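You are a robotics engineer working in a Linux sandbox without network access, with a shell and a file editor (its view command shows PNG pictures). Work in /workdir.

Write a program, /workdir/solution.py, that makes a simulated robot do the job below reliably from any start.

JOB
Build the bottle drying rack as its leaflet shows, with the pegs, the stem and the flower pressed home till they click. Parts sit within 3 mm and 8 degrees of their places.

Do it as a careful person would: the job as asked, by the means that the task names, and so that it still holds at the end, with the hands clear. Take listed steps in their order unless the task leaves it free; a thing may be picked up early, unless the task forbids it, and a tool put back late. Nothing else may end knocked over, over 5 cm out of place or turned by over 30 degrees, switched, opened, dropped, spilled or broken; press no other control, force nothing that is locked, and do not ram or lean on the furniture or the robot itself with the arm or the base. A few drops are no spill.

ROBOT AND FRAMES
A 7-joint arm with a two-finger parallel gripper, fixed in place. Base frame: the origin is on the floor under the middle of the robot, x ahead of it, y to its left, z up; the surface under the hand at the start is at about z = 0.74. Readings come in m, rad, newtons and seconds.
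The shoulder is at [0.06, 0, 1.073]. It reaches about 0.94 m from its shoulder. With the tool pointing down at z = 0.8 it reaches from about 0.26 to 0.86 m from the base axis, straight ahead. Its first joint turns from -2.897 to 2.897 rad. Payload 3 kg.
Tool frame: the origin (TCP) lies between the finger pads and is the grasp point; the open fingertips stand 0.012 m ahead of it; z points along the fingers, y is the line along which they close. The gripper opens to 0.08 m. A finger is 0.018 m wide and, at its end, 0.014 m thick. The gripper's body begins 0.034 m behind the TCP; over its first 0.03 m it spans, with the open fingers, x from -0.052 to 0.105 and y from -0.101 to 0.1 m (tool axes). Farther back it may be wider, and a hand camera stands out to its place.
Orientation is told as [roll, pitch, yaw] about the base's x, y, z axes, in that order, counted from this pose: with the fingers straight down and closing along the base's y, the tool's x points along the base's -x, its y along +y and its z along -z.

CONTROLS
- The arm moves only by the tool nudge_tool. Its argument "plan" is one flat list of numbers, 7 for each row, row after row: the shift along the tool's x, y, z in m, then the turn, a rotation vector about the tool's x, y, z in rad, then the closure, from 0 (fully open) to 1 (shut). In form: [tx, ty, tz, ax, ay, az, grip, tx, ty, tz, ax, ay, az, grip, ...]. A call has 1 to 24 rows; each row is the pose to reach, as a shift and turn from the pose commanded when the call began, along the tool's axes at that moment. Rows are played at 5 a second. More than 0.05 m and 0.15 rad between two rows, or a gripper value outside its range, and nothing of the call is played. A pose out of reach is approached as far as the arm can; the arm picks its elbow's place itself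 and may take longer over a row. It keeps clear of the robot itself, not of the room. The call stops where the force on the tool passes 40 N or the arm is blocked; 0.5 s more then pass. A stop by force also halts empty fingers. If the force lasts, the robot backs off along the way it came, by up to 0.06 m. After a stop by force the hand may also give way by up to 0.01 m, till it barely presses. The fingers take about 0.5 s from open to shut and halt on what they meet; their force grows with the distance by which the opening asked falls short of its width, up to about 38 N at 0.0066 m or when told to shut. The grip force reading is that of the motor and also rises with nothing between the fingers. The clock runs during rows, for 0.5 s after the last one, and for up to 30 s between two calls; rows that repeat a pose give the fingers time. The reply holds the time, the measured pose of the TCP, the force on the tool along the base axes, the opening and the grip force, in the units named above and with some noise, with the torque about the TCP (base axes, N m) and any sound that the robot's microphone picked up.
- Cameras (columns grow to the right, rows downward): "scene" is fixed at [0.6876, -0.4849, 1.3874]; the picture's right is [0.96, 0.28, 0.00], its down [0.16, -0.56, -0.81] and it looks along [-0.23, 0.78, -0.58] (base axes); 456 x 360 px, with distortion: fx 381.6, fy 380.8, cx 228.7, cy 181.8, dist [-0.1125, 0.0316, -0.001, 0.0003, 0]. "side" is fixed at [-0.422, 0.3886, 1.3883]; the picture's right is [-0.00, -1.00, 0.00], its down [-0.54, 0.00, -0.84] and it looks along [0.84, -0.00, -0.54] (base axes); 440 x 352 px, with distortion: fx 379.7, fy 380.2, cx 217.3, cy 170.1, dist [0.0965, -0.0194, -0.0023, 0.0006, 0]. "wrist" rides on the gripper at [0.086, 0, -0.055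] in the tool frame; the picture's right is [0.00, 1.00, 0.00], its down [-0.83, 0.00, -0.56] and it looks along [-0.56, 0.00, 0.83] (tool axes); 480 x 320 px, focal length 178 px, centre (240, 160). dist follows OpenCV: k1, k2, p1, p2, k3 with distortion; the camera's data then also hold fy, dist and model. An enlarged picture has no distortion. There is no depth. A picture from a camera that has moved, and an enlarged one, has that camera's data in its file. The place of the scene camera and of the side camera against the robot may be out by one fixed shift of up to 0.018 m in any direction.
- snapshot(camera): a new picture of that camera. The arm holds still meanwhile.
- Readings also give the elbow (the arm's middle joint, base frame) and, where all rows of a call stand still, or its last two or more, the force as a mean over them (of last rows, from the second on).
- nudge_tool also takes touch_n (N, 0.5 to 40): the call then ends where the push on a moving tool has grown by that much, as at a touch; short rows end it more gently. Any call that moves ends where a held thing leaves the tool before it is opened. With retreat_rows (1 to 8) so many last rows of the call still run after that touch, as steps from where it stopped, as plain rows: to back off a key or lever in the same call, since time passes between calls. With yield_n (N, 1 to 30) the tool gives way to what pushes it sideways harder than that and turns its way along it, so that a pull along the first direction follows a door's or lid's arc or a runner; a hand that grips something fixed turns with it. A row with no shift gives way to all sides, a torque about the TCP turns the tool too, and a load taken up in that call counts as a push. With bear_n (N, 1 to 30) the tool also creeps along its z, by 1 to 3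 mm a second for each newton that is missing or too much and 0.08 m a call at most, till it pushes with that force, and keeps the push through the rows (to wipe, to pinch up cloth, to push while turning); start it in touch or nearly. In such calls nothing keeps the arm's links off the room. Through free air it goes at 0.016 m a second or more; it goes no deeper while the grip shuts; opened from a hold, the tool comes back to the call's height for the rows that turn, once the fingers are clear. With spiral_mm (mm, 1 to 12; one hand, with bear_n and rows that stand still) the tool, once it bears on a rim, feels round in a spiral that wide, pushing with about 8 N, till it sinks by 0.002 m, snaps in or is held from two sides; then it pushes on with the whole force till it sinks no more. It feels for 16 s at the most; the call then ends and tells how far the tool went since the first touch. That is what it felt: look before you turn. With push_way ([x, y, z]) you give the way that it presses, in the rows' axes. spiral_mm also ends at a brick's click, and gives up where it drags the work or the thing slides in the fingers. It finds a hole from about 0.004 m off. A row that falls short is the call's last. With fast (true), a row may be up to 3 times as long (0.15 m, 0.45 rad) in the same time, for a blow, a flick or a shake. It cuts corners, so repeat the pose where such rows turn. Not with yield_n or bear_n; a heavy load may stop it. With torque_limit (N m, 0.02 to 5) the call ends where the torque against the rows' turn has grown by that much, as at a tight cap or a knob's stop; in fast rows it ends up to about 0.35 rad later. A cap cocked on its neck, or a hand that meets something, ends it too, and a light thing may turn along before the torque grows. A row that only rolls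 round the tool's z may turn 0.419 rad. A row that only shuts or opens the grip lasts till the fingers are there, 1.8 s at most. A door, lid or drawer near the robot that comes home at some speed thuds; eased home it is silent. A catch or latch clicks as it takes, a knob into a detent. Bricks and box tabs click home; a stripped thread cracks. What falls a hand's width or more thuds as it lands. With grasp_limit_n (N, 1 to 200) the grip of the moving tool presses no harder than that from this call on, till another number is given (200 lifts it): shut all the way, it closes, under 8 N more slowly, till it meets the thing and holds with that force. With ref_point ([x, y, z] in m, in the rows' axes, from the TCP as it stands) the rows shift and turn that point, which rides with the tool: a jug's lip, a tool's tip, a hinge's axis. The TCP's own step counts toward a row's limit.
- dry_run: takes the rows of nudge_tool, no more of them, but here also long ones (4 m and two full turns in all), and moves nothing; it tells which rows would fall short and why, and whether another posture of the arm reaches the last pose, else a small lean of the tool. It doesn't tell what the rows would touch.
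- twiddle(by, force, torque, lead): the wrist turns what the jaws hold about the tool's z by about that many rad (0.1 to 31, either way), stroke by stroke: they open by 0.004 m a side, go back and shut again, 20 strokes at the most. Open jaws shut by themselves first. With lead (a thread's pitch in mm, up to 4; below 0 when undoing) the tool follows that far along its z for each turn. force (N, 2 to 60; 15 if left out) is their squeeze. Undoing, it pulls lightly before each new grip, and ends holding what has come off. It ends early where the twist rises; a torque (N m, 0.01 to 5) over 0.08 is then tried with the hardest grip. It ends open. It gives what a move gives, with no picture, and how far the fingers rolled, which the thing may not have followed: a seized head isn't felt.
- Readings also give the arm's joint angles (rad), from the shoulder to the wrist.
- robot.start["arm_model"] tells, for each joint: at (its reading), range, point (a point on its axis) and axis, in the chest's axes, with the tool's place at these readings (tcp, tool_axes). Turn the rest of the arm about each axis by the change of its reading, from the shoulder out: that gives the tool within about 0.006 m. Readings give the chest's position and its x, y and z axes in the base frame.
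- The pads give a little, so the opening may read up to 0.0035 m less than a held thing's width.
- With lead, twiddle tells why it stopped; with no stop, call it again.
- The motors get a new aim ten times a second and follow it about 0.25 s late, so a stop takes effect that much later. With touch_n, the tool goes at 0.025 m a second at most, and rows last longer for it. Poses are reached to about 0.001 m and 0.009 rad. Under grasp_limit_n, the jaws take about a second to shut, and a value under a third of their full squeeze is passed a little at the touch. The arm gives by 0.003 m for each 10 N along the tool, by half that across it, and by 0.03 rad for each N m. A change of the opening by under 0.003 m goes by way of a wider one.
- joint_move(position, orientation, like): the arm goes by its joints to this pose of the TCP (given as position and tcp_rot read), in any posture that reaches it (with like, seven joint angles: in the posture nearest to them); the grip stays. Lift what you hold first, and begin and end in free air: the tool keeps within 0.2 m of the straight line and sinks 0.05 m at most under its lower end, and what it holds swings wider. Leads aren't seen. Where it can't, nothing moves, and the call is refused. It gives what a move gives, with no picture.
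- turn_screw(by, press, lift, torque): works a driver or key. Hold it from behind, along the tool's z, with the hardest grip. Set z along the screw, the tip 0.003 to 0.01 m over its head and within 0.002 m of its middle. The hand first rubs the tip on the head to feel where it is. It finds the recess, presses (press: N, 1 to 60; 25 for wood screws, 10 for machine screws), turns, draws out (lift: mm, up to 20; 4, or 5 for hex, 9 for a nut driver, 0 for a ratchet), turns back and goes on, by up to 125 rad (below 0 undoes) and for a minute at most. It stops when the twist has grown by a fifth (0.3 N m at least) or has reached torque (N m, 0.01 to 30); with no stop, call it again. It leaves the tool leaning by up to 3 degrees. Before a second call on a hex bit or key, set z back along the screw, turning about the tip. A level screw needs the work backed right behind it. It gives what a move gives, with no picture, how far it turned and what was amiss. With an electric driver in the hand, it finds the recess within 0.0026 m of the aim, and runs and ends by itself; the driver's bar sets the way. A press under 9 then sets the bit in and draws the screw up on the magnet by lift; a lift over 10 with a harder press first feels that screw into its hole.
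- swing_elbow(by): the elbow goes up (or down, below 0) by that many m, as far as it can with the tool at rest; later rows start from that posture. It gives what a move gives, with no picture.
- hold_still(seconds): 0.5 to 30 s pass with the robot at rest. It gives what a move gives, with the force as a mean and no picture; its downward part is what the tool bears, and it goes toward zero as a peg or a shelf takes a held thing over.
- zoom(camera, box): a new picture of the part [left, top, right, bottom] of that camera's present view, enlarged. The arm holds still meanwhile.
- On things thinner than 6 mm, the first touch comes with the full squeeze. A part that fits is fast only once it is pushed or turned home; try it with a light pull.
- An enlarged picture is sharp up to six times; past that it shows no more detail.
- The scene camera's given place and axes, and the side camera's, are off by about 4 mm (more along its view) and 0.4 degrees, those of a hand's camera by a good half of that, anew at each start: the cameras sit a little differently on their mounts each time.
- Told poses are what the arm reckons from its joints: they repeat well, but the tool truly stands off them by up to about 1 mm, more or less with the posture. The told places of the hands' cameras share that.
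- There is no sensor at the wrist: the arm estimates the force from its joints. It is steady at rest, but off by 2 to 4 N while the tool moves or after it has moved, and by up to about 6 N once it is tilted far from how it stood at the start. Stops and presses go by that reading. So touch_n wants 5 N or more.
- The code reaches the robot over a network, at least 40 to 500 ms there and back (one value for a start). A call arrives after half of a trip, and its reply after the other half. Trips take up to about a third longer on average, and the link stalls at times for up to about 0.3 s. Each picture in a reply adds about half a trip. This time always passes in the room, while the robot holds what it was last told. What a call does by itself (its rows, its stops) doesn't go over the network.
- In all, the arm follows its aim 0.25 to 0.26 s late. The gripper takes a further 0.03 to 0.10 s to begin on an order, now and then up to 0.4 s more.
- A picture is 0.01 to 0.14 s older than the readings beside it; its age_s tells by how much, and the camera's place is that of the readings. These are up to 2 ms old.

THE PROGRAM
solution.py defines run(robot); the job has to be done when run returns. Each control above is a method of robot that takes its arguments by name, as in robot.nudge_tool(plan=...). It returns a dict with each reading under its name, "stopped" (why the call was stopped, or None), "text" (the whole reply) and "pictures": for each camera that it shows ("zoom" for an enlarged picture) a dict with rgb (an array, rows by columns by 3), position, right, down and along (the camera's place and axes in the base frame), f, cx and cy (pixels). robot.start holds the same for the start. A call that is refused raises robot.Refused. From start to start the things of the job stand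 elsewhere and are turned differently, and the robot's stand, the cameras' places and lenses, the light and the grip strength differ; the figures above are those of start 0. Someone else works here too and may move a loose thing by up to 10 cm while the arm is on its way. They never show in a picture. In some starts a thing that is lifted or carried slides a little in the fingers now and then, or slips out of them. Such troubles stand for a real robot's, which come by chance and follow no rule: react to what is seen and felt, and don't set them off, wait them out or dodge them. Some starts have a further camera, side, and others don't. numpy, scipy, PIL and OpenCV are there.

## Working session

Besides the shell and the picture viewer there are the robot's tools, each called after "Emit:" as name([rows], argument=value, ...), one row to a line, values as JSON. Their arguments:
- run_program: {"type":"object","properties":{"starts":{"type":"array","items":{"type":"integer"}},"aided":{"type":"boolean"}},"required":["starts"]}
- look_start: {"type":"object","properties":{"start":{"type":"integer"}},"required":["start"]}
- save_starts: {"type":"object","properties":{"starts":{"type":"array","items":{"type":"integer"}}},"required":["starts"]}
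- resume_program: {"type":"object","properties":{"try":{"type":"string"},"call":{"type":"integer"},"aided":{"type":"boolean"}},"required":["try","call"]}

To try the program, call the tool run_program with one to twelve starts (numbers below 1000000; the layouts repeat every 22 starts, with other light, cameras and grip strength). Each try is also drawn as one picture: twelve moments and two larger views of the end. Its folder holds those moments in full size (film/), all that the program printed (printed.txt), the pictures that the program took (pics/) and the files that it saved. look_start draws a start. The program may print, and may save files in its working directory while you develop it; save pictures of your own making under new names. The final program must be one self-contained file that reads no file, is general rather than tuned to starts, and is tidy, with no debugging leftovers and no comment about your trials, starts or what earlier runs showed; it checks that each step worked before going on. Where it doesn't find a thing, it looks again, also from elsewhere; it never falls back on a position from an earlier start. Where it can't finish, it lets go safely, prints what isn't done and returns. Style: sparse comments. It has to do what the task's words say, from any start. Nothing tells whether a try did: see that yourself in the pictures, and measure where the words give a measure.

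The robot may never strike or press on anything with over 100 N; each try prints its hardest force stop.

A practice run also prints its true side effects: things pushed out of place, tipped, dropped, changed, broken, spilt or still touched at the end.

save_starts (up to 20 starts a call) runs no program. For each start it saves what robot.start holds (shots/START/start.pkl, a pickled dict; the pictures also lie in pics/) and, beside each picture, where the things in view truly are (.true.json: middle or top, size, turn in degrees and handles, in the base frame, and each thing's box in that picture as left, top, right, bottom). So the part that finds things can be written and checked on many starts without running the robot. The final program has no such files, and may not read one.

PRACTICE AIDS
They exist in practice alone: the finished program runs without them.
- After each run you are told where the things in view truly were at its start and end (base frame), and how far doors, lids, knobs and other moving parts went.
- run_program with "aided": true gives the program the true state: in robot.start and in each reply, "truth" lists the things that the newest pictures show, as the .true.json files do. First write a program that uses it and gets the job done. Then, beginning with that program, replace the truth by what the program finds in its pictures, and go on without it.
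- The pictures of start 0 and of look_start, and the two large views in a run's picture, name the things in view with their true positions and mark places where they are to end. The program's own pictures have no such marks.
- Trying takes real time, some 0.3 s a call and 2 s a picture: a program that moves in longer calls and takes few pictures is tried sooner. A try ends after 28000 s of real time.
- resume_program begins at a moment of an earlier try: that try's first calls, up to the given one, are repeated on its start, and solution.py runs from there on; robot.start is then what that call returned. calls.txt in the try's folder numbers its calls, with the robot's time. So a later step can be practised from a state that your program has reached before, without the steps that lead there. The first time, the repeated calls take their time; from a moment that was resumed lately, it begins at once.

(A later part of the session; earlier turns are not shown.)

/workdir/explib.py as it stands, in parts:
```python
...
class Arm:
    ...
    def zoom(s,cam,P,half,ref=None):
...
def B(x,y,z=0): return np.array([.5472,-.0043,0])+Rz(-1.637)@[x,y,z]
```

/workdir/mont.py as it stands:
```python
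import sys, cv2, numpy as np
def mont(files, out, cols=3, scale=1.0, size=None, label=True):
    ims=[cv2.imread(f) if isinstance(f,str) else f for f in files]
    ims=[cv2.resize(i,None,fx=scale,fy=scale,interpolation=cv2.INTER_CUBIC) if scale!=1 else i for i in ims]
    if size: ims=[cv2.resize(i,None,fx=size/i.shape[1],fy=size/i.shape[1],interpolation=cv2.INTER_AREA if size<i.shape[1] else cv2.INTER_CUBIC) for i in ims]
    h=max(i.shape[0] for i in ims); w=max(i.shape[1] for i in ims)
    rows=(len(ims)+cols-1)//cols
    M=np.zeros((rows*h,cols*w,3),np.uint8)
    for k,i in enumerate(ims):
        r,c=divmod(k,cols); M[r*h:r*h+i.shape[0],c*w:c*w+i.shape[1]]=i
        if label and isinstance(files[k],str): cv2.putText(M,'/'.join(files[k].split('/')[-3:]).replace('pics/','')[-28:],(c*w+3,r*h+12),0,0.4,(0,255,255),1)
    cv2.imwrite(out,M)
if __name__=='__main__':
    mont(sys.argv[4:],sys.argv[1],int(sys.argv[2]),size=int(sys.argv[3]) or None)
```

View /workdir/start0/pics/000_scene.png

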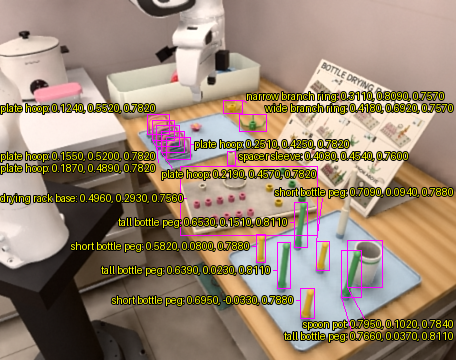

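```bash
cd /workdir && python3 mont.py v/a.png 4 456 shots/{0,1,2,3,4,5,6,7,8,9,10,11}/pics/000_scene.png && ls shots/0/pics runs/012_start1 runs/007_start1 && cat solution.py
```

```text
runs/007_start1:
calls.txt
film
film.png
log.pkl
pics
printed.txt
solution.py

runs/012_start1:
calls.txt
film
film.png
log.pkl
pics
printed.txt
solution.py

shots/0/pics:
000_scene.json
000_scene.png
000_scene.true.json
000_side.json
000_side.png
000_side.true.json
000_wrist.json
000_wrist.png
000_wrist.true.json
import numpy as np, cv2, pickle, time
from scipy.spatial.transform import Rotation as Rot
R0=np.diag([-1.,1,-1])
def Rz(a): return Rot.from_euler('z',a).as_matrix()
def down(yaw,tilt=0.):
    return Rz(yaw)@R0@Rot.from_euler('y',tilt).as_matrix()
class Arm:
    def __init__(s,robot):
        s.r=robot; s.last=robot.start; s.grip=1-robot.start['grip_width']/0.08 if robot.start['grip_force']<3 else 1.0; s.grip=float(np.clip(s.grip,0,1)); s.log=[]
    @property
    def p(s): return np.array(s.last['position'])
    @property
    def R(s): return Rot.from_euler('xyz',s.last['tcp_rot']).as_matrix()@R0
    def call(s,name,**k):
        t=time.time()
        r=getattr(s.r,name)(**k)
        if 'position' in r: s.last=r
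        s.log.append((name,k,r))
        return r
    def go(s,p,R=None,step=0.045,grip=None,hold=0,**k):
        if grip is not None: s.grip=grip
        p=np.array(p,float); R=s.R if R is None else R
        while True:
            d=s.R.T@(p-s.p); w=Rot.from_matrix(s.R.T@R).as_rotvec()
            n=int(max(1,np.ceil(np.linalg.norm(d)/step),np.ceil(np.linalg.norm(w)/0.14)))
            m=min(n,24-hold)
            rows=[[*(d*i/n),*(w*i/n),s.grip] for i in range(1,m+1)]
            rows+=[rows[-1]]*hold
            r=s.call('nudge_tool',plan=[float(x) for q in rows for x in q],**k)
            if m==n or r['stopped']: return r
    def zoom(s,cam,P,half,ref=None):
        c=ref
        q=np.array(P)-c['position']; z=q@c['along']
        x,y=q@c['right']/z,q@c['down']/z
        if 'dist' in c:
            k1,k2=c['dist'][:2]; r2=x*x+y*y; g=1+k1*r2+k2*r2*r2; x*=g;y*=g
        u,v=c['cx']+c['f']*x,c['cy']+c['f']*y
        h,w=c['rgb'].shape[:2]; hv=half*h/w
        u=np.clip(u,half,w-half); v=np.clip(v,hv,h-hv)
        return s.call('zoom',camera=cam,box=[float(u-half),float(v-hv),float(u+half),float(v+hv)])['pictures']['zoom']
    def wcam(s):
        c=dict(s.r.start['pictures']['wrist'])
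        R=s.R
        c.update(position=s.p+R@[0.086,0,-0.055],right=R@[0,1,0],down=R@[-.827,0,-.562],along=R@[-.562,0,.827])
        return c
    def wz(s,P,half): return s.zoom('wrist',P,half,s.wcam())
    def sz(s,P,half,cam='scene'): return s.zoom(cam,P,half,s.r.start['pictures'][cam])
    def save(s,f='log.pkl'): pickle.dump(s.log,open(f,'wb'))
def look(a,P,yaw,h,ang,half,tilt=0.):
    R=down(np.radians(yaw),np.radians(tilt)); fw=np.array([np.cos(np.radians(yaw)),np.sin(np.radians(yaw)),0])
    C=np.array(P)+[0,0,h]-fw*h*np.tan(np.radians(ang))
    p=C-R@[0.086,0,-0.055]
    a.go(p,R); r=a.go(p,R,hold=1)
    if r['stopped']: print('STOP',r['text'])
    return a.wz(P,half) if half else None
np.set_printoptions(precision=4,suppress=True,linewidth=200)
class Arm2(Arm):
    def __init__(s,robot):
        super().__init__(robot); s.cp,s.cR=s.p,s.R
    def mv(s,p=None,R=None,w=None,step=0.045,hold=2,tag=None,**k):
        if w is not None: s.grip=1-w/0.08
        p=s.cp if p is None else np.array(p,float); R=s.cR if R is None else R
        while True:
            d=s.cR.T@(p-s.cp); o=Rot.from_matrix(s.cR.T@R).as_rotvec()
            n=int(max(1,np.ceil(np.linalg.norm(d)/step),np.ceil(np.linalg.norm(o)/0.14)))
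            m=min(n,24-hold)
            rows=[[*(d*i/n),*(o*i/n),s.grip] for i in range(1,m+1)]
            rows+=[rows[-1]]*hold
            r=s.call('nudge_tool',plan=[float(x) for q in rows for x in q],**k)
            s.cp,s.cR=s.cp+s.cR@d*m/n,s.cR@Rot.from_rotvec(o*m/n).as_matrix()
            if r['stopped'] or 'bear_n' in k: s.cp,s.cR=s.p,s.R
            if m==n or r['stopped']: break
        if tag or r['stopped']: print(tag,r['position'],r['tcp_rot'],r['ft_force'],r['grip_width'],r['grip_force'],r['stopped'],{a:b for a,b in r.items() if a not in STD})
        return r
STD=['stopped', 'text', 't', 'position', 'tcp_rot', 'ft_force', 'wrist_torque', 'grip_width', 'grip_force', 'joint angles', 'elbow', "joints allow a turn about the tool's z of", 'chest position', 'chest axes', 'truth', 'pictures','mean force']
Z=np.array([0,0,1.])
def B(x,y,z=0): return np.array([.5472,-.0043,0])+Rz(-1.637)@[x,y,z]
def run(robot):
    st=robot.start
    if 'position' not in st: st=robot.start=robot.hold_still(seconds=.5)
    a=Arm2(robot); a.grip=1
    a.wcam=lambda: dict(rgb=np.zeros((320,480,3)),f=177.7,cx=240,cy=160,position=a.p+a.R@[0.086,0,-0.055],right=a.R@[0,1,0],down=a.R@[-.827,0,-.562],along=a.R@[-.562,0,.827])
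    def push(n,lim,d=.002):
        for i in range(n):
            r=a.mv(a.cp-Z*d,tag='down')
            if r['ft_force'][2]>lim: break
    T=B(-.1073,.0513)+[0,0.0,0]; Y=-1.637+np.pi/2
    a.mv(T+Z*.976,down(Y)); push(16,22)
    a.call('zoom',camera='scene',box=[160,90,236,150])
    a.mv(w=.055,hold=0,tag='open'); a.mv(T+Z*1.0,step=.02)
    for yaw in (0,70,-70,-130):
        a.mv(T+Z*1.0+Rz(np.radians(yaw))@[.02,0,0],down(np.radians(yaw))); a.wz(T+Z*.95,70)
    a.mv(T+Z*1.0,down(0)); a.mv([.66,-.15,1.0]); a.mv([.70,-.15,.88]); a.wz([.72,-.125,.77],60)
    a.mv([.66,-.15,1.05],w=.08); P=np.array([.6,-.430,0]); a.mv(P+Z*1.05,down(0)); a.mv(P+Z*.93,down(.0)); a.wz(P+Z*.8,70)
    a.mv(P+Z*.93,down(np.pi)@Rz(0.0) if 0 else down(-np.pi*.75)); a.call('snapshot',camera='wrist')
    a.save()
```

View /workdir/v/a.png

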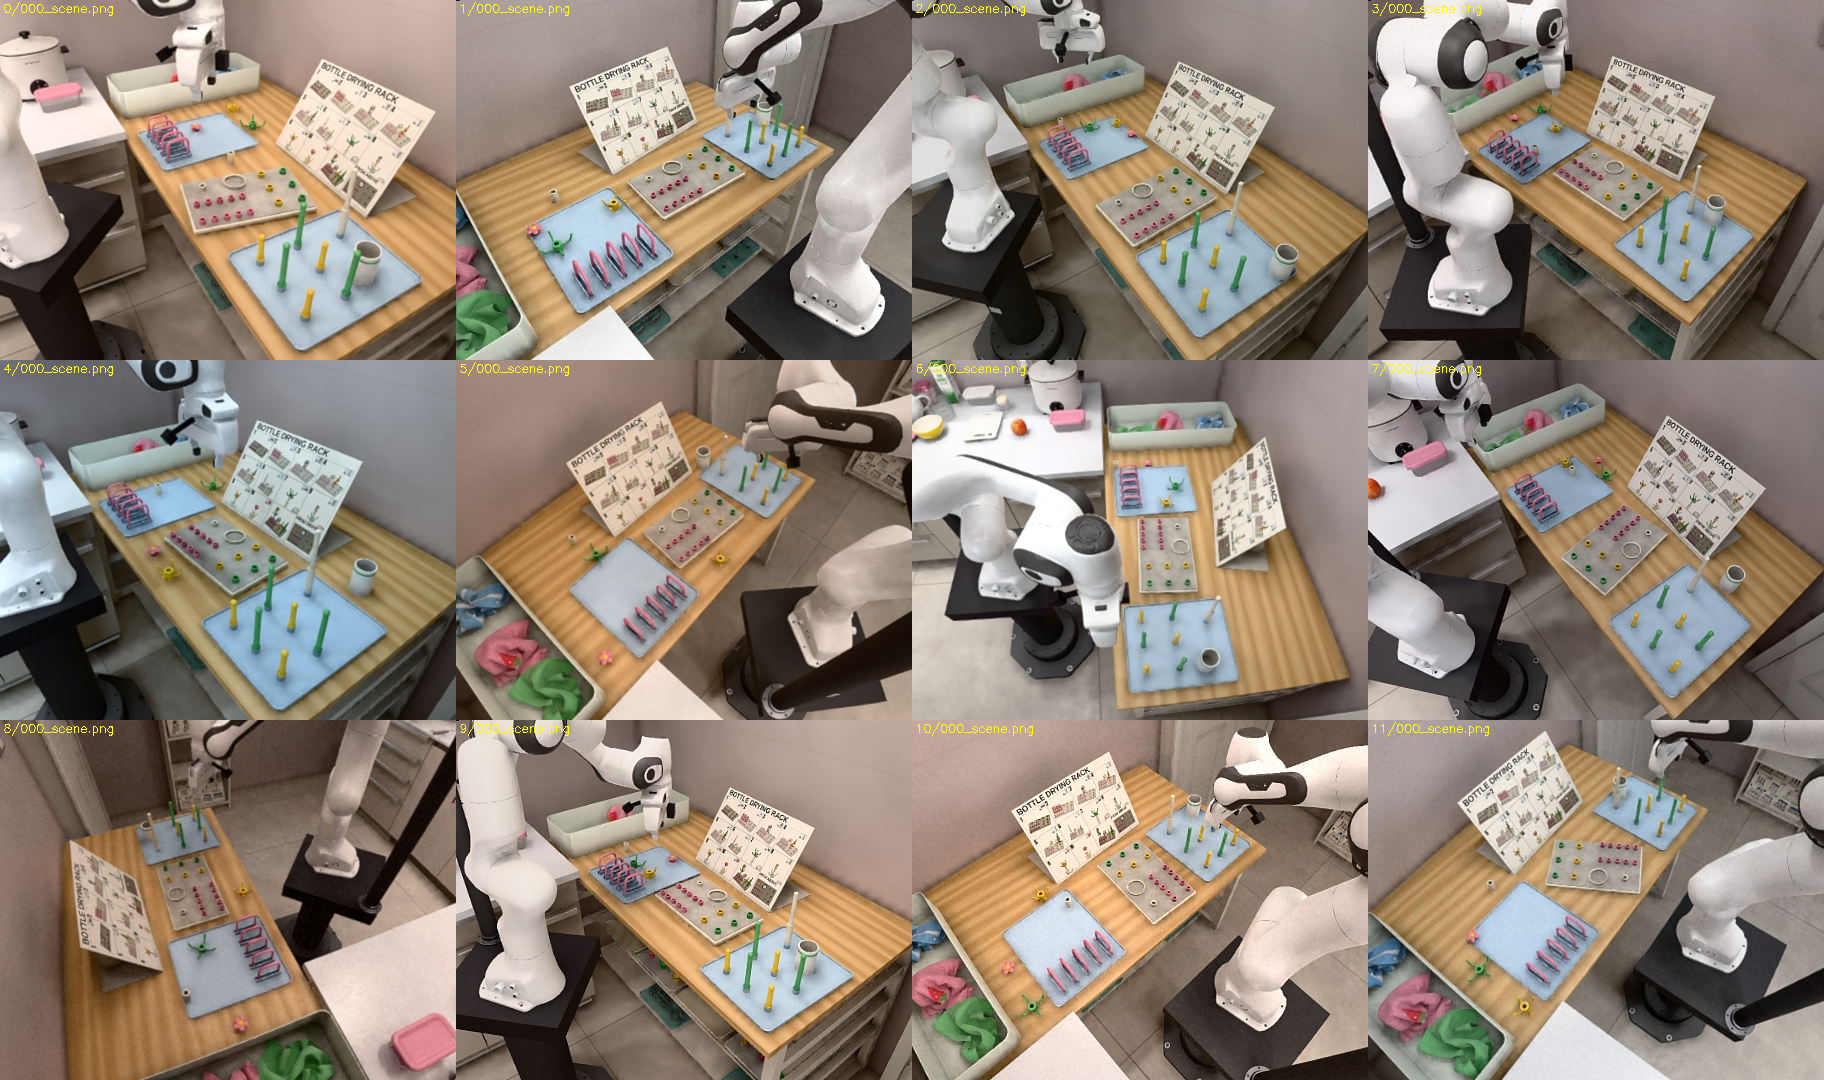

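```bash
cd /workdir && python3 mont.py v/a.png 4 456 shots/{12,13,14,15,16,17,18,19,20,21,22,23}/pics/000_scene.png && python3 mont.py v/b.png 4 480 shots/{0,1,2,3,4,5,6,7,8,9,10,11,12,13,14,15}/pics/000_wrist.png; ls runs/005_start1/pics runs/007_start1/pics; cat f1.py f2.py f3.py
```

```text
runs/005_start1/pics:
000_scene.json
000_scene.png
000_side.json
000_side.png
000_wrist.json
000_wrist.png
002_zoom.json
002_zoom.png
003_zoom.json
003_zoom.png
004_zoom.json
004_zoom.png
005_zoom.json
005_zoom.png
006_zoom.json
006_zoom.png
007_zoom.json
007_zoom.png
009_zoom.json
009_zoom.png
010_zoom.json
010_zoom.png
011_zoom.json
011_zoom.png
012_zoom.json
012_zoom.png
013_zoom.json
013_zoom.png
014_zoom.json
014_zoom.png
017_zoom.json
017_zoom.png
018_zoom.json
018_zoom.png
020_zoom.json
020_zoom.png
021_zoom.json
021_zoom.png
024_wrist.json
024_wrist.png
025_zoom.json
025_zoom.png
026_zoom.json
026_zoom.png
027_zoom.json
027_zoom.png
028_zoom.json
028_zoom.png

runs/007_start1/pics:
000_scene.json
000_scene.png
000_side.json
000_side.png
000_wrist.json
000_wrist.png
004_zoom.json
004_zoom.png
008_zoom.json
008_zoom.png
012_zoom.json
012_zoom.png
016_zoom.json
016_zoom.png
020_zoom.json
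020_zoom.png
023_zoom.json
023_zoom.png
027_zoom.json
027_zoom.png
031_zoom.json
031_zoom.png
032_zoom.json
032_zoom.png
033_zoom.json
033_zoom.png
034_zoom.json
034_zoom.png
035_zoom.json
035_zoom.png
036_zoom.json
036_zoom.png
040_zoom.json
040_zoom.png
044_zoom.json
044_zoom.png
048_zoom.json
048_zoom.png
052_zoom.json
052_zoom.png
055_zoom.json
055_zoom.png
060_zoom.json
060_zoom.png
063_zoom.json
063_zoom.png
067_zoom.json
067_zoom.png
071_zoom.json
071_zoom.png
075_zoom.json
075_zoom.png
078_zoom.json
078_zoom.png
082_zoom.json
082_zoom.png
086_zoom.json
086_zoom.png
090_zoom.json
090_zoom.png
094_zoom.json
094_zoom.png
098_zoom.json
098_zoom.png
103_zoom.json
103_zoom.png
104_zoom.json
104_zoom.png
107_zoom.json
107_zoom.png
108_zoom.json
108_zoom.png
112_zoom.json
112_zoom.png
113_zoom.json
113_zoom.png
117_zoom.json
117_zoom.png
118_zoom.json
118_zoom.png
121_zoom.json
121_zoom.png
122_zoom.json
122_zoom.png
126_zoom.json
126_zoom.png
127_zoom.json
127_zoom.png
132_wrist.json
132_wrist.png
133_zoom.json
133_zoom.png
from geo import *
ps=pics('007_start1'); print(len(ps))
Rb=Rot.from_euler('z',-94,degrees=True).as_matrix(); tb=np.array([.547,-.004,0])
uvs=[(85,68),(97,149),(110,211),(165,74),(169,155),(172,216),(266,60),(305,63),(342,66),(380,68),(417,71),(258,144),(292,146),(325,148),(358,150),(391,152),(341,216),(251,211)]
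for uv in uvs: print(uv,Rb.T@(back(ps[0],uv,.773)-tb))
L=pickle.load(open('runs/007_start1/log.pkl','rb'))
for n,a,r in L[:34]:
    if n=='nudge_tool': print(n,r['t'],r['position'],r['tcp_rot'],r['ft_force'],r['stopped'])
    else: z=r['pictures']['zoom']; print('   ',z['position'],z['along'],z['right'],z['age_s'],z['f'],z['cx'],z['cy'])
from geo import *
ps=pics('007_start1')[:13]
S=[(.125,-.064),(.125,0),(.125,.064),(.062,-.064),(.062,0),(.062,.064)]+[(-.016-.03*i,y) for y in(-.081,-.016) for i in range(5)]+[(-.106,.051),(-.016,.052)]
S=np.array(S)
kind=[0]*3+[0]*3+[1]*10+[2,3]
def model(x,i):
    t=np.array([x[0],x[1],0]); R=Rot.from_euler('z',x[2]).as_matrix(); g=x[9:21].reshape(4,3); s=S+x[21:].reshape(-1,2)
    pr=[]
    for (a,b),k in zip(s,kind):
        ro,ri,z=g[k]
        pr+=[('rim',[a,b,z],ro,16 if k<3 else 48),('rim',[a,b,z-(.0015 if k<3 else 0)],ri,16 if k<3 else 48)]
    return pr,R,t,x[3:9]
x0=np.r_[.547,-.004,np.radians(-94),np.zeros(6),.0095,.006,.773,.0085,.0048,.773,.009,.006,.773,.032,.028,.770,np.zeros(36)]
pri=np.r_[1e-3,1e-3,.01,[.003]*3,[.005]*3,[.002]*12,[.003]*36]
x=fit(ps[:8],model,x0,[4,3],pri)
x=fit(ps,model,x,[4,3,2,2],pri,out='v/a.png')
print(x[:3],np.degrees(x[2])); print(x[3:9]); print(x[9:21].reshape(4,3)); print(S+x[21:].reshape(-1,2))
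np.save('x_base.npy',x)
from geo import *
import sys
ps=pics('007_start1'); xb=np.load('x_base.npy'); m=xb[3:9]+np.r_[np.array([0,-.562,.827])*.003,0,0,0]
print('mount',m)
Z=np.array([0,0,1.]); I=np.eye(3)
def Rz(a): return Rot.from_euler('z',a).as_matrix()
def ring(x,i):
    ro,ri,h,z0,r1,z1,r2,z2,rr,rb=x[4:]
    pr=[('cyl',[0,0,0],[0,0,h],ro,6),('rim',[0,0,h],ro),('rim',[0,0,h],ri),('rim',[0,0,0],ro)]
    for k in range(4):
        e=np.array([np.cos((k+.5)*np.pi/2),np.sin((k+.5)*np.pi/2),0])
        pr+=[('rod',e*.012+Z*z0,e*r1+Z*z1,rr,8),('rod',e*r1+Z*z1,e*r2+Z*z2,rr,6),('ball',e*r2+Z*z2,rb)]
    return pr,Rz(x[3]),x[:3],m
x0=np.r_[.561,.429,.744,np.radians(132),.012,.0065,.022,.006,.036,.016,.045,.0295,.0028,.0035]
print('wide',fit(ps[13:16],ring,x0,[14,10,6,4,3,2],np.r_[.01,.01,.0003,.1,[.003]*10],out='v/r1.png',quiet=True))
x0=np.r_[.591,.234,.744,np.radians(-90),.012,.0065,.022,.006,.026,.014,.034,.0295,.0028,.0035]
print('narrow',fit(ps[16:19],ring,x0,[14,10,6,4,3,2],np.r_[.01,.01,.0003,.1,[.003]*10],out='v/r2.png',quiet=True))
def sleeve(x,i):
    ro,ri,h,c=x[3:]
    return [('cyl',[0,0,0],[0,0,h],ro,12),('rim',[0,0,h],ro),('rim',[0,0,h-c],ri),('rim',[0,0,0],ro)],I,x[:3],m
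print('sleeve',fit(ps[22:25],sleeve,np.r_[.738,.349,.74,.01,.0062,.04,.001],[14,10,6,4,3,2],np.r_[.01,.01,.003,.003,.003,.003,.0001],out='v/r3.png',quiet=True))
def flower(x,i):
    rp,zp,a,b,c,zc,rc,hc,rh,hh=x[4:]
    pr=[('egg',Z*zc,np.diag([rc,rc,hc])),('cyl',[0,0,0],[0,0,hh],rh,4),('rim',[0,0,0],rh)]
    for k in range(5):
        R=Rz(k*2*np.pi/5); pr.append(('egg',R@[rp,0,zp],R@np.diag([a,b,c])))
    return pr,Rz(x[3]),x[:3],m
c=back(ps[19],(205,142),.768,m); print(c, back(ps[19],(290,120),.765,m)-c)
d=back(ps[19],(290,120),.765,m)-c
print('flower',fit(ps[19:22],flower,np.r_[c[:2],.744,np.arctan2(d[1],d[0]),.0125,.021,.0075,.006,.003,.024,.007,.003,.010,.018],[16,12,8,6,4,3,2],np.r_[.01,.01,.0003,.3,[.003]*10],out='v/r4.png',quiet=True))
from mont import mont
mont([f'v/r{i}.png' for i in(1,2,3,4)],'v/a.png',1,size=1500)
```

View /workdir/v/a.png

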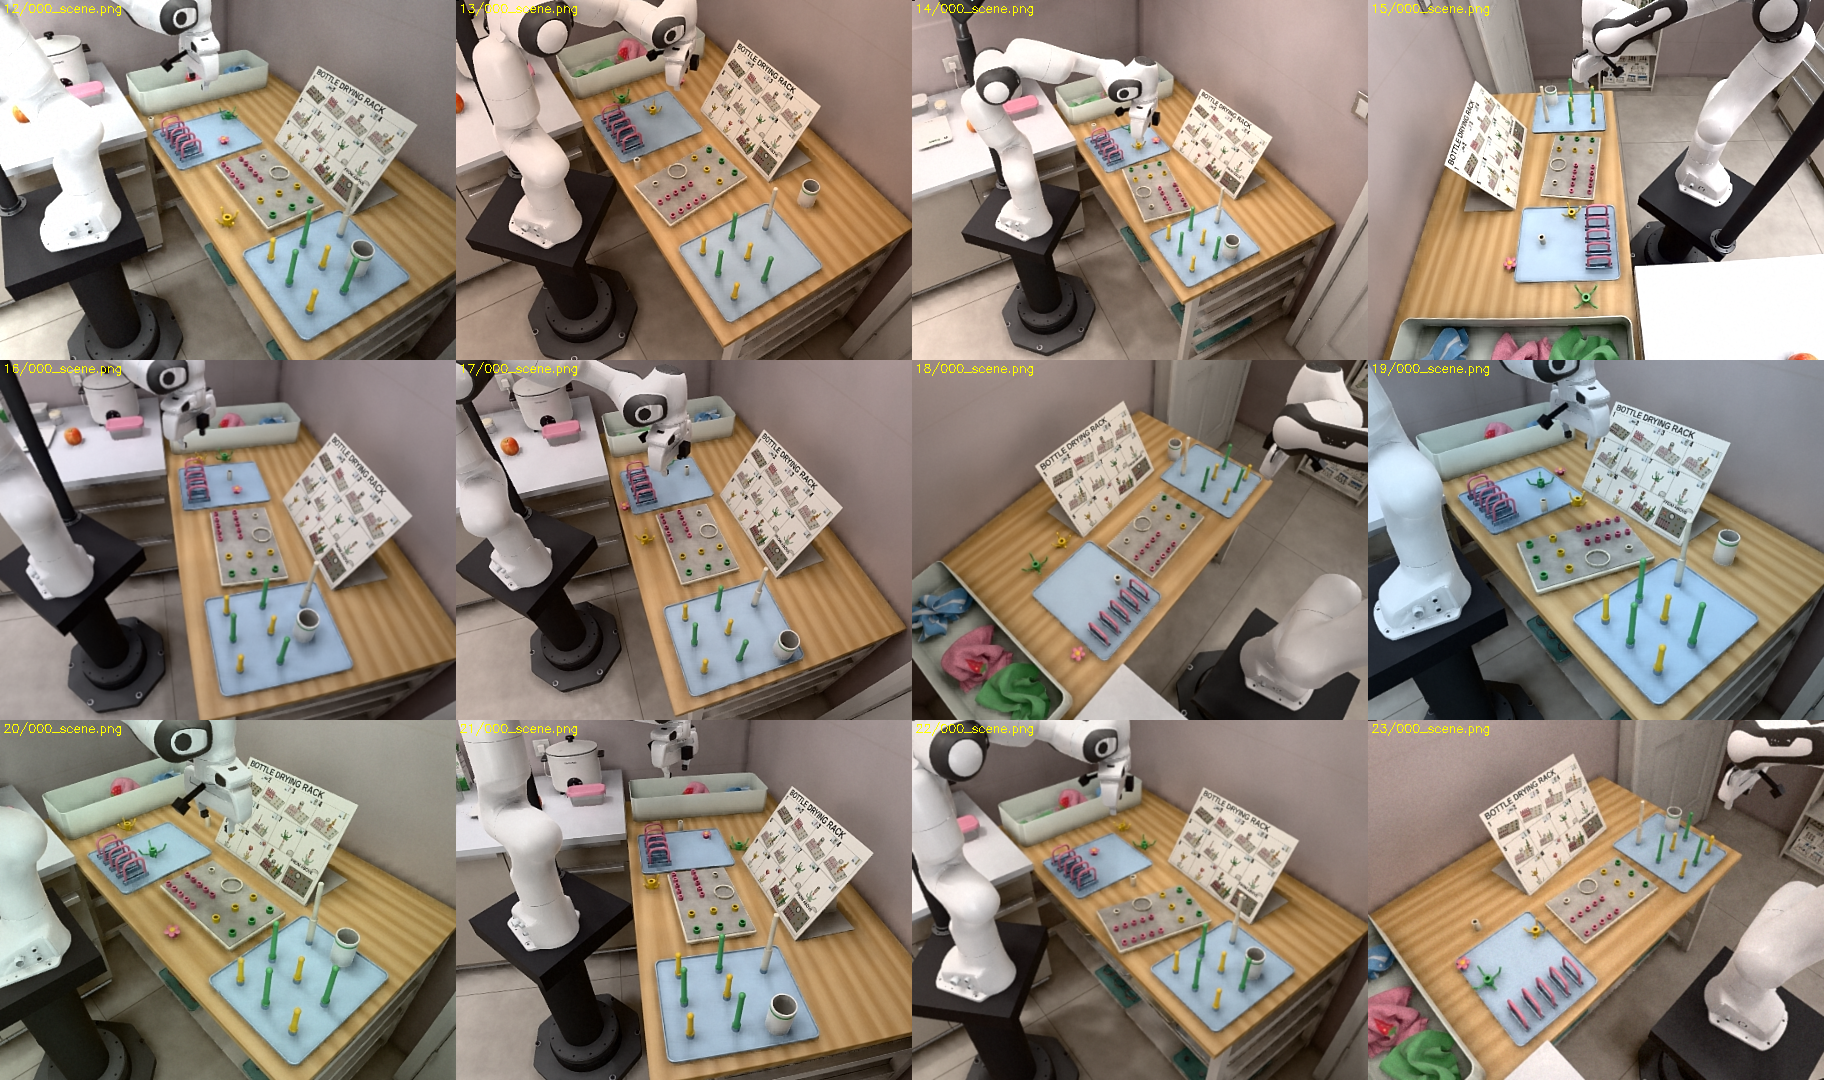

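View /workdir/v/b.png

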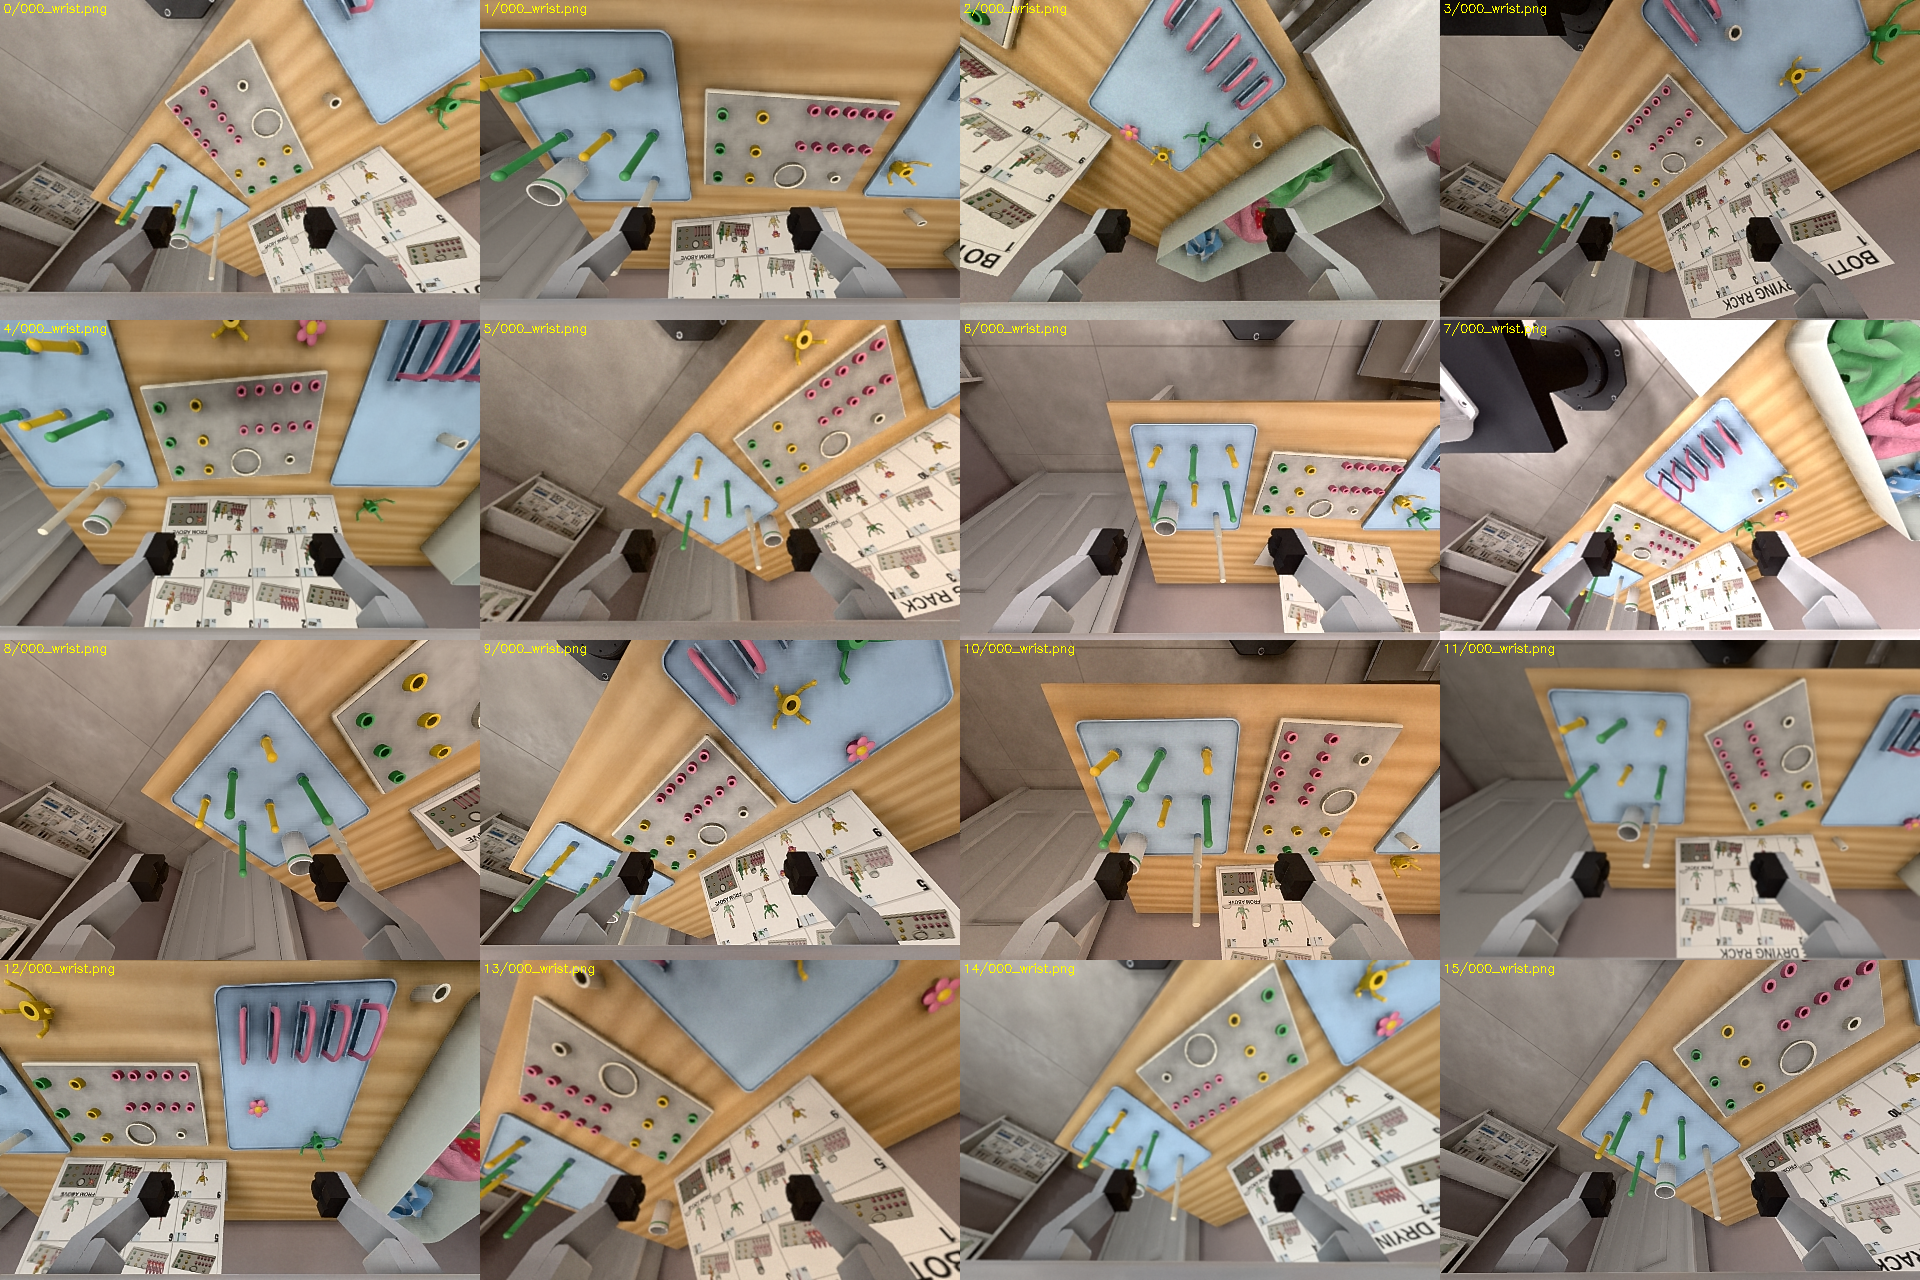

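```bash
cd /workdir && df -h . | tail -1; python3 - <<'E'
import pickle,numpy as np
np.set_printoptions(precision=4,suppress=True,linewidth=200)
for s in (0,1,2,5,8,23,45,68):
    d=pickle.load(open(f'shots/{s}/start.pkl','rb'))
    print(s,d['position'],d['tcp_rot'],d['chest position'],d['joint angles'])
print(d.keys()); print(d['arm_model']); print({k:v for k,v in d['pictures']['wrist'].items() if k!='rgb'})
L=pickle.load(open('runs/012_start1/log.pkl','rb'))
for n,a,r in L[:40]:
    if n=='nudge_tool' and r.get('heard'): print(r['text'])
E
head -20 runs/012_start1/calls.txt; cat runs/012_start1/pics/*zoom.json | head -30
```

```text
/dev/vda        252G  1.6G   80G   2% /
0 [0.3983, 0.2766, 1.0519] [0.0, 0.0, 0.002] [-0.0, -0.0, 1.073] [0.651, -0.309, 0.033, 2.457, 0.012, 0.995, 0.675]
1 [0.4596, -0.1337, 0.9873] [0.002, 0.0, -0.002] [0.0, -0.0001, 1.0732] [0.127, -0.288, -0.456, 2.59, -0.169, 0.819, -0.194]
2 [0.4478, -0.1925, 1.0757] [0.0, 0.0, 0.0] [0.0, 0.0002, 1.0731] [-0.063, -0.375, -0.37, 2.428, -0.152, 1.07, -0.337]
5 [0.3886, 0.1318, 1.0872] [0.0, 0.002, 0.0] [0.0001, -0.0001, 1.0731] [0.442, -0.625, -0.054, 2.62, -0.035, 1.147, 0.412]
8 [0.554, 0.0703, 0.9949] [0.0, 0.0, 0.0] [-0.0002, 0.0, 1.073] [0.126, -0.045, 0.016, 2.335, 0.002, 0.853, 0.14]
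23 [0.3515, -0.3344, 1.0663] [0.0, 0.0, 0.0] [-0.0001, -0.0, 1.0729] [0.052, -0.466, -0.838, 2.4, -0.384, 1.098, -0.548]
45 [0.395, -0.2288, 1.0833] [0.0, 0.0, 0.0] [0.0001, 0.0001, 1.073] [-0.257, -0.468, -0.316, 2.491, -0.157, 1.105, -0.468]
68 [0.1952, -0.352, 1.0189] [0.0, 0.0, 0.0] [-0.0, -0.0001, 1.073] [-1.189, -0.461, -0.016, 2.683, -0.009, 0.92, -1.197]
dict_keys(['stopped', 'text', 't', 'position', 'tcp_rot', 'ft_force', 'wrist_torque', 'grip_width', 'grip_force', 'joint angles', 'elbow', 'chest position', 'chest axes', 'pictures', 'arm_model'])
{'at': [-1.18857, -0.46112, -0.01588, 2.68292, -0.00873, 0.91926, -1.19712], 'range': [[-2.86234, 2.86234], [-1.72788, 1.72788], [-2.86234, 2.86234], [0.10472, 3.03687], [-2.86234, 2.86234], [-0.57596, 3.12414], [-3.64774, 2.07694]], 'point': [[0.06, 0.0, 0.0], [0.06, 0.0, 0.0], [0.0076, 0.1304, 0.283], [0.0339, 0.0614, 0.3197], [0.1629, -0.2698, 0.1526], [0.1629, -0.2698, 0.1526], [0.195, -0.3518, 0.0457]], 'axis': [[0.0, 0.0, 1.0], [0.9279, 0.3729, 0.0], [-0.1659, 0.4128, 0.8956], [0.933, 0.3597, 0.007], [0.2901, -0.7406, -0.606], [0.9311, 0.3646, 0.0001], [0.0003, -0.0004, -1.0]], 'slides': [False, False, False, False, False, False, False], 'tcp': [0.195, -0.3518, -0.0543], 'tool_axes': [[-1.0, 0.0005, -0.0003], [0.0005, 1.0, -0.0004], [0.0003, -0.0004, -1.0]]}
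{'position': array([ 0.109 , -0.3531,  1.0723]), 'right': array([0.0019, 1.    , 0.0005]), 'down': array([ 0.8275, -0.0019,  0.5616]), 'along': array([ 0.5616, -0.0006, -0.8275]), 'f': 177.7, 'cx': 240.0, 'cy': 160.0, 'age_s': 0.108}
t: 181.2
position: [0.6051, 0.0997, 0.9607]
tcp_rot: [0.004, -0.002, -0.063]
ft_force: [-4.0, -2.9, 3.1]
mean force: [-3.07, -2.06, 3.4]
wrist_torque: [0.32, -0.08, 0.02]
grip_width: 0.039
grip_force: 38.1
joint angles: [0.237, 0.155, -0.058, 2.176, 0.017, 0.808, 0.23]
elbow: [0.188, 0.0261, 1.3719]
joints allow a turn about the tool's z of: [1.92, -3.84]
chest position: [-0.0001, -0.0002, 1.0732]
chest axes: [[1.0, 0.0, 0.0001], [0.0, 1.0, 0.0001], [-0.0001, -0.0001, 1.0]]
heard: snap
1 1.7 s nudge_tool
2 3.8 s nudge_tool
3 4.3 s zoom
4 5.0 s zoom
5 8.1 s nudge_tool
6 8.6 s zoom
7 9.2 s zoom
8 12.3 s nudge_tool
9 12.8 s zoom
10 13.4 s zoom
11 18.0 s nudge_tool
12 20.1 s nudge_tool
13 21.4 s nudge_tool
14 23.6 s nudge_tool
15 24.0 s zoom
16 24.6 s zoom
17 25.3 s zoom
18 27.7 s nudge_tool
19 30.1 s nudge_tool
20 31.9 s nudge_tool
{"position": [-0.0857, 0.5532, 1.4865], "right": [-0.6635, -0.7482, 0.0], "down": [-0.4966, 0.4404, -0.7479], "along": [0.5596, -0.4962, -0.6638], "f": 2081.0, "cx": 410.8, "cy": 547.1, "age_s": 0.12}{"position": [0.5389, 0.101, 1.0542], "right": [-0.0014, 1.0, 0.0054], "down": [0.8274, -0.0019, 0.5616], "along": [0.5616, 0.0053, -0.8274], "f": 608.7, "cx": 243.4, "cy": 181.9, "age_s": 0.134}{"position": [0.582, 0.0394, 1.0539], "right": [-0.9407, 0.3389, 0.0007], "down": [0.28, 0.776, 0.5652], "along": [0.1911, 0.5318, -0.825], "f": 609.1, "cx": 242.1, "cy": 184.9, "age_s": 0.102}{"position": [0.5818, 0.1624, 1.054], "right": [0.9387, 0.3446, 0.0023], "down": [0.2841, -0.7776, 0.5609], "along": [0.195, -0.526, -0.8279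], "f": 609.1, "cx": 240.0, "cy": 180.7, "age_s": 0.129}{"position": [0.6467, 0.1518, 1.0539], "right": [0.7677, -0.6409, 0.0003], "down": [-0.53, -0.6347, 0.5624], "along": [-0.3603, -0.4318, -0.8269], "f": 609.1, "cx": 237.9, "cy": 180.4, "age_s": 0.12}{"position": [0.6135, -0.1478, 0.9339], "right": [0.0008, 1.0, 0.0015], "down": [0.8263, -0.0016, 0.5632], "along": [0.5632, 0.0008, -0.8263], "f": 710.7, "cx": 153.6, "cy": 178.8, "age_s": 0.115}{"position": [0.5139, -0.428, 0.9829], "right": [0.0007, 1.0, 0.0008], "down": [0.8264, -0.001, 0.5631], "along": [0.5631, 0.0002, -0.8264], "f": 608.7, "cx": 241.0, "cy": 259.0, "age_s": 0.118}
```

```bash
mkdir -p /workdir/old && cd /workdir && mv f[1-8].py old/ && cp geo.py old/ && cp solution.py old/exp_solution.py && cat > solution.py <<'E'
import numpy as np, cv2, pickle
from scipy.spatial.transform import Rotation as Rot
UP=np.array([0,0,1.]); DOWN=np.diag([-1.,1,-1])
def rot(v): return Rot.from_rotvec(v).as_matrix()
def rotvec(R): return Rot.from_matrix(R).as_rotvec()
def rz(a): return rot([0,0,a])
def pose(R=np.eye(3),p=(0,0,0)):
    T=np.eye(4); T[:3,:3]=R; T[:3,3]=p; return T
def attitude(yaw,pitch=0.): return rz(yaw)@DOWN@rot([0,pitch,0])
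def split(T):
    z=-T[:3,2]; ax=np.cross(UP,z); n=np.linalg.norm(ax)
    swing=ax/max(n,1e-9)*np.arctan2(n,z[2])
    R=rot(-swing)@T[:3,:3]@DOWN
    az=np.arctan2(T[1,3],T[0,3])
    return swing,az+(np.arctan2(R[1,0],R[0,0])-az+np.pi-.785)%(2*np.pi)-np.pi+.785
def between(A,B,step=.04):
    (sa,ya),(sb,yb)=split(A),split(B)
    n=int(np.ceil(max(np.linalg.norm(B[:3,3]-A[:3,3])/step,(abs(yb-ya)+np.linalg.norm(sb-sa))/.13,1)))
    return [pose(rot(sa+(sb-sa)*t)@rz(ya+(yb-ya)*t)@DOWN,A[:3,3]+(B[:3,3]-A[:3,3])*t) for t in np.arange(1,n+1)/n]
class Arm:
    def __init__(s,robot): s.robot=robot; s.read=robot.start; s.grip=0; s.log=[]
    @property
    def T(s): return pose(Rot.from_euler('xyz',s.read['tcp_rot']).as_matrix()@DOWN,s.read['position'])
    def go(s,T):
        path=between(s.T,T); A=s.T
        for i in range(0,len(path),22):
            part=path[i:i+22]; rel=[np.linalg.inv(A)@P for P in part]
            rows=[[*D[:3,3],*rotvec(D[:3,:3]),s.grip] for D in rel]
            if i+22>=len(path): rows+=rows[-1:]*2
            s.read=s.robot.nudge_tool(plan=[float(x) for r in rows for x in r]); A=part[-1]
            if s.read['stopped']: print('STOP',s.read['text']); return
        e=np.linalg.inv(T)@s.T
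        print('go',np.round(T[:3,3],3),'err',np.round(e[:3,3]*1e3,1),np.round(rotvec(e[:3,:3]),3),s.read['joint angles'])
    def snap(s,tag,box=None):
        p=s.robot.zoom(camera='wrist',box=box)['pictures']['zoom'] if box else s.robot.snapshot(camera='wrist')['pictures']['wrist']
        p={k:v for k,v in p.items()}
        s.log.append((tag,p,s.T,s.read['grip_width']))
def run(robot):
    a=Arm(robot)
    b=[t for t in robot.start['truth'] if 'base' in t['name']][0]; c=np.array(b['centre']); az=np.arctan2(c[1],c[0])
    def polar(r,t,z,pitch): return pose(attitude(t,pitch),[r*np.cos(t),r*np.sin(t),z])
    T=a.T; T[2,3]=1.12; a.go(T)
    for t in np.radians([-50,-25,0,25,50]): a.go(polar(.5,az+t,1.12,.2)); a.snap('near')
    for t in np.radians([42,21,0,-21,-42]): a.go(polar(.72,az+t,1.10,.2)); a.snap('far')
    a.go(pose(attitude(az-1.6),[c[0],c[1],1.1]))
    for t in np.radians([-90,0,90,180]): a.go(pose(attitude(az+t),[c[0],c[1],.95])); a.snap('spin',[90,0,390,200])
    a.go(pose(attitude(az),[c[0],c[1],1.05]))
    for t,pt in((0,.55),(0,-.35)):
        R=attitude(az+t,pt); a.go(pose(R,np.r_[c[:2],.773]-R[:,2]*.2)); a.snap('tilt',[90,0,390,200])
    pickle.dump(dict(log=a.log,truth=robot.start['truth']),open('survey.pkl','wb'))
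E
```

```text
(no output)
```

Emit:
run_program(starts=[0], aided=true)

```text
start 0: the program ran to its end; ended at 60 s after 36 calls; force stops 0; side effects: none; picture: runs/013_start0/film.png
truly, at the start (base frame, m): drying rack base middle [0.496, 0.293, 0.756], turned 32.0 degrees; plate hoop middle [0.124, 0.552, 0.782], turned -45.0 degrees; plate hoop middle [0.155, 0.52, 0.782], turned -45.0 degrees; plate hoop middle [0.187, 0.489, 0.782], turned -45.0 degrees; plate hoop middle [0.219, 0.457, 0.782], turned -45.0 degrees; plate hoop middle [0.251, 0.425, 0.782], turned -45.0 degrees; wide branch ring middle [0.418, 0.692, 0.757], turned 147.0 degrees; narrow branch ring middle [0.311, 0.809, 0.757], turned -140.0 degrees; spacer sleeve middle [0.408, 0.454, 0.76], turned 73.0 degrees; spoon pot middle [0.795, 0.102, 0.784], turned -21.0 degrees; short bottle peg middle [0.582, 0.08, 0.788], turned -45.0 degrees; short bottle peg middle [0.695, -0.033, 0.788], turned -45.0 degrees; short bottle peg middle [0.709, 0.094, 0.788], turned -45.0 degrees; tall bottle peg middle [0.639, 0.023, 0.811], turned -45.0 degrees; tall bottle peg middle [0.653, 0.151, 0.811], turned -45.0 degrees; tall bottle peg middle [0.766, 0.037, 0.811], turned -45.0 degrees
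truly, at the end (base frame, m): drying rack base middle [0.496, 0.293, 0.756], turned 32.0 degrees; plate hoop middle [0.124, 0.552, 0.782], turned -45.0 degrees; plate hoop middle [0.155, 0.52, 0.782], turned -45.0 degrees; plate hoop middle [0.187, 0.489, 0.782], turned -45.0 degrees; plate hoop middle [0.219, 0.457, 0.782], turned -45.0 degrees; plate hoop middle [0.251, 0.425, 0.782], turned -45.0 degrees; wide branch ring middle [0.418, 0.692, 0.757], turned 147.0 degrees; narrow branch ring middle [0.311, 0.809, 0.757], turned -140.0 degrees; spacer sleeve middle [0.408, 0.454, 0.76], turned 73.0 degrees; spoon pot middle [0.795, 0.102, 0.784], turned -21.0 degrees; short bottle peg middle [0.582, 0.08, 0.788], turned -45.0 degrees; short bottle peg middle [0.695, -0.033, 0.788], turned -45.0 degrees; short bottle peg middle [0.709, 0.094, 0.788], turned -45.0 degrees; tall bottle peg middle [0.639, 0.023, 0.811], turned -45.0 degrees; tall bottle peg middle [0.653, 0.151, 0.811], turned -45.0 degrees; tall bottle peg middle [0.766, 0.037, 0.811], turned -45.0 degrees
go [0.398 0.277 1.12 ] err [ 0.4 -0.4  0.2] [0. 0. 0.] [0.644, -0.372, 0.037, 2.334, 0.016, 1.18, 0.672]
go [ 0.472 -0.166  1.12 ] err [ 0.5  0.5 -0.3] [-0.002 -0.003  0.001] [0.241, -0.272, -0.565, 2.157, -0.136, 1.417, 0.08]
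go [0.498 0.049 1.12 ] err [-0.1  0.4  0.7] [-0.002  0.006 -0.001] [0.482, -0.246, -0.342, 2.164, -0.068, 1.415, 0.079]
go [0.43  0.254 1.12 ] err [-0.4 -0.2  0.7] [ 0.005 -0.002 -0.002] [0.682, -0.208, -0.079, 2.143, -0.007, 1.403, 0.073]
go [0.283 0.412 1.12 ] err [-0.4 -0.3 -0.9] [-0.007  0.002 -0.001] [0.951, -0.147, 0.108, 2.073, 0.04, 1.415, 0.077]
go [0.082 0.493 1.12 ] err [-0.6  0.3  0.6] [ 0.006 -0.003  0.005] [1.143, -0.079, 0.367, 1.995, 0.042, 1.417, 0.093]
go [0.216 0.687 1.1  ] err [-0.4 -0.3  1.5] [-0.003  0.004 -0.002] [1.211, 0.745, 0.25, 0.878, -0.138, 1.738, 0.136]
go [0.448 0.564 1.1  ] err [ 0.5 -0.5 -0.2] [0.003 0.003 0.001] [0.878, 0.611, 0.138, 1.084, -0.061, 1.653, 0.101]
go [0.62  0.366 1.1  ] err [ 0.5 -0.1  0.6] [-0.005 -0.004 -0.   ] [0.572, 0.525, 0.003, 1.22, 0.01, 1.592, 0.042]
go [0.71 0.12 1.1 ] err [-0.  -0.  -0.5] [ 0.004 -0.001  0.005] [0.325, 0.503, -0.197, 1.264, 0.086, 1.583, -0.028]
go [ 0.706 -0.143  1.1  ] err [-0.6  0.2  0.8] [ 0.     0.001 -0.   ] [0.021, 0.522, -0.333, 1.257, 0.147, 1.59, -0.099]
go [0.496 0.293 1.1  ] err [ 0.4 -1.1 -1.7] [-0.002  0.003 -0.003] [0.541, -0.093, 0.049, 2.098, 0.009, 1.136, 1.649]
go [0.496 0.293 0.95 ] err [ 0.1 -0.8  0.6] [0.003 0.003 0.003] [0.531, 0.101, 0.061, 2.285, -0.003, 0.761, 1.634]
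go [0.496 0.293 0.95 ] err [ 0.1 -0.4  0. ] [ 0.002 -0.004 -0.002] [0.442, 0.099, 0.152, 2.286, -0.024, 0.754, 0.073]
go [0.496 0.293 0.95 ] err [-0.8 -0.5 -0.9] [-0.003  0.005 -0.001] [0.351, 0.103, 0.244, 2.279, -0.044, 0.768, -1.48]
go [0.496 0.293 0.95 ] err [0.  0.1 0.4] [ 0.  0. -0.] [0.251, 0.106, 0.34, 2.285, -0.052, 0.757, -3.049]
go [0.496 0.293 1.05 ] err [ 0.4 -0.8  0.1] [-0.003 -0.003 -0.   ] [0.283, -0.049, 0.304, 2.182, 0.021, 1.004, 0.04]
go [0.586 0.346 0.944] err [-0.5  0.3  0.2] [ 0.     0.002 -0.   ] [0.457, 0.773, 0.176, 1.216, -0.079, 1.712, 0.096]
go [0.437 0.258 0.961] err [-0.  -0.8 -0.3] [-0.002  0.002 -0.   ] [0.403, -0.194, 0.215, 2.74, 0.058, 0.244, 0.031]
```

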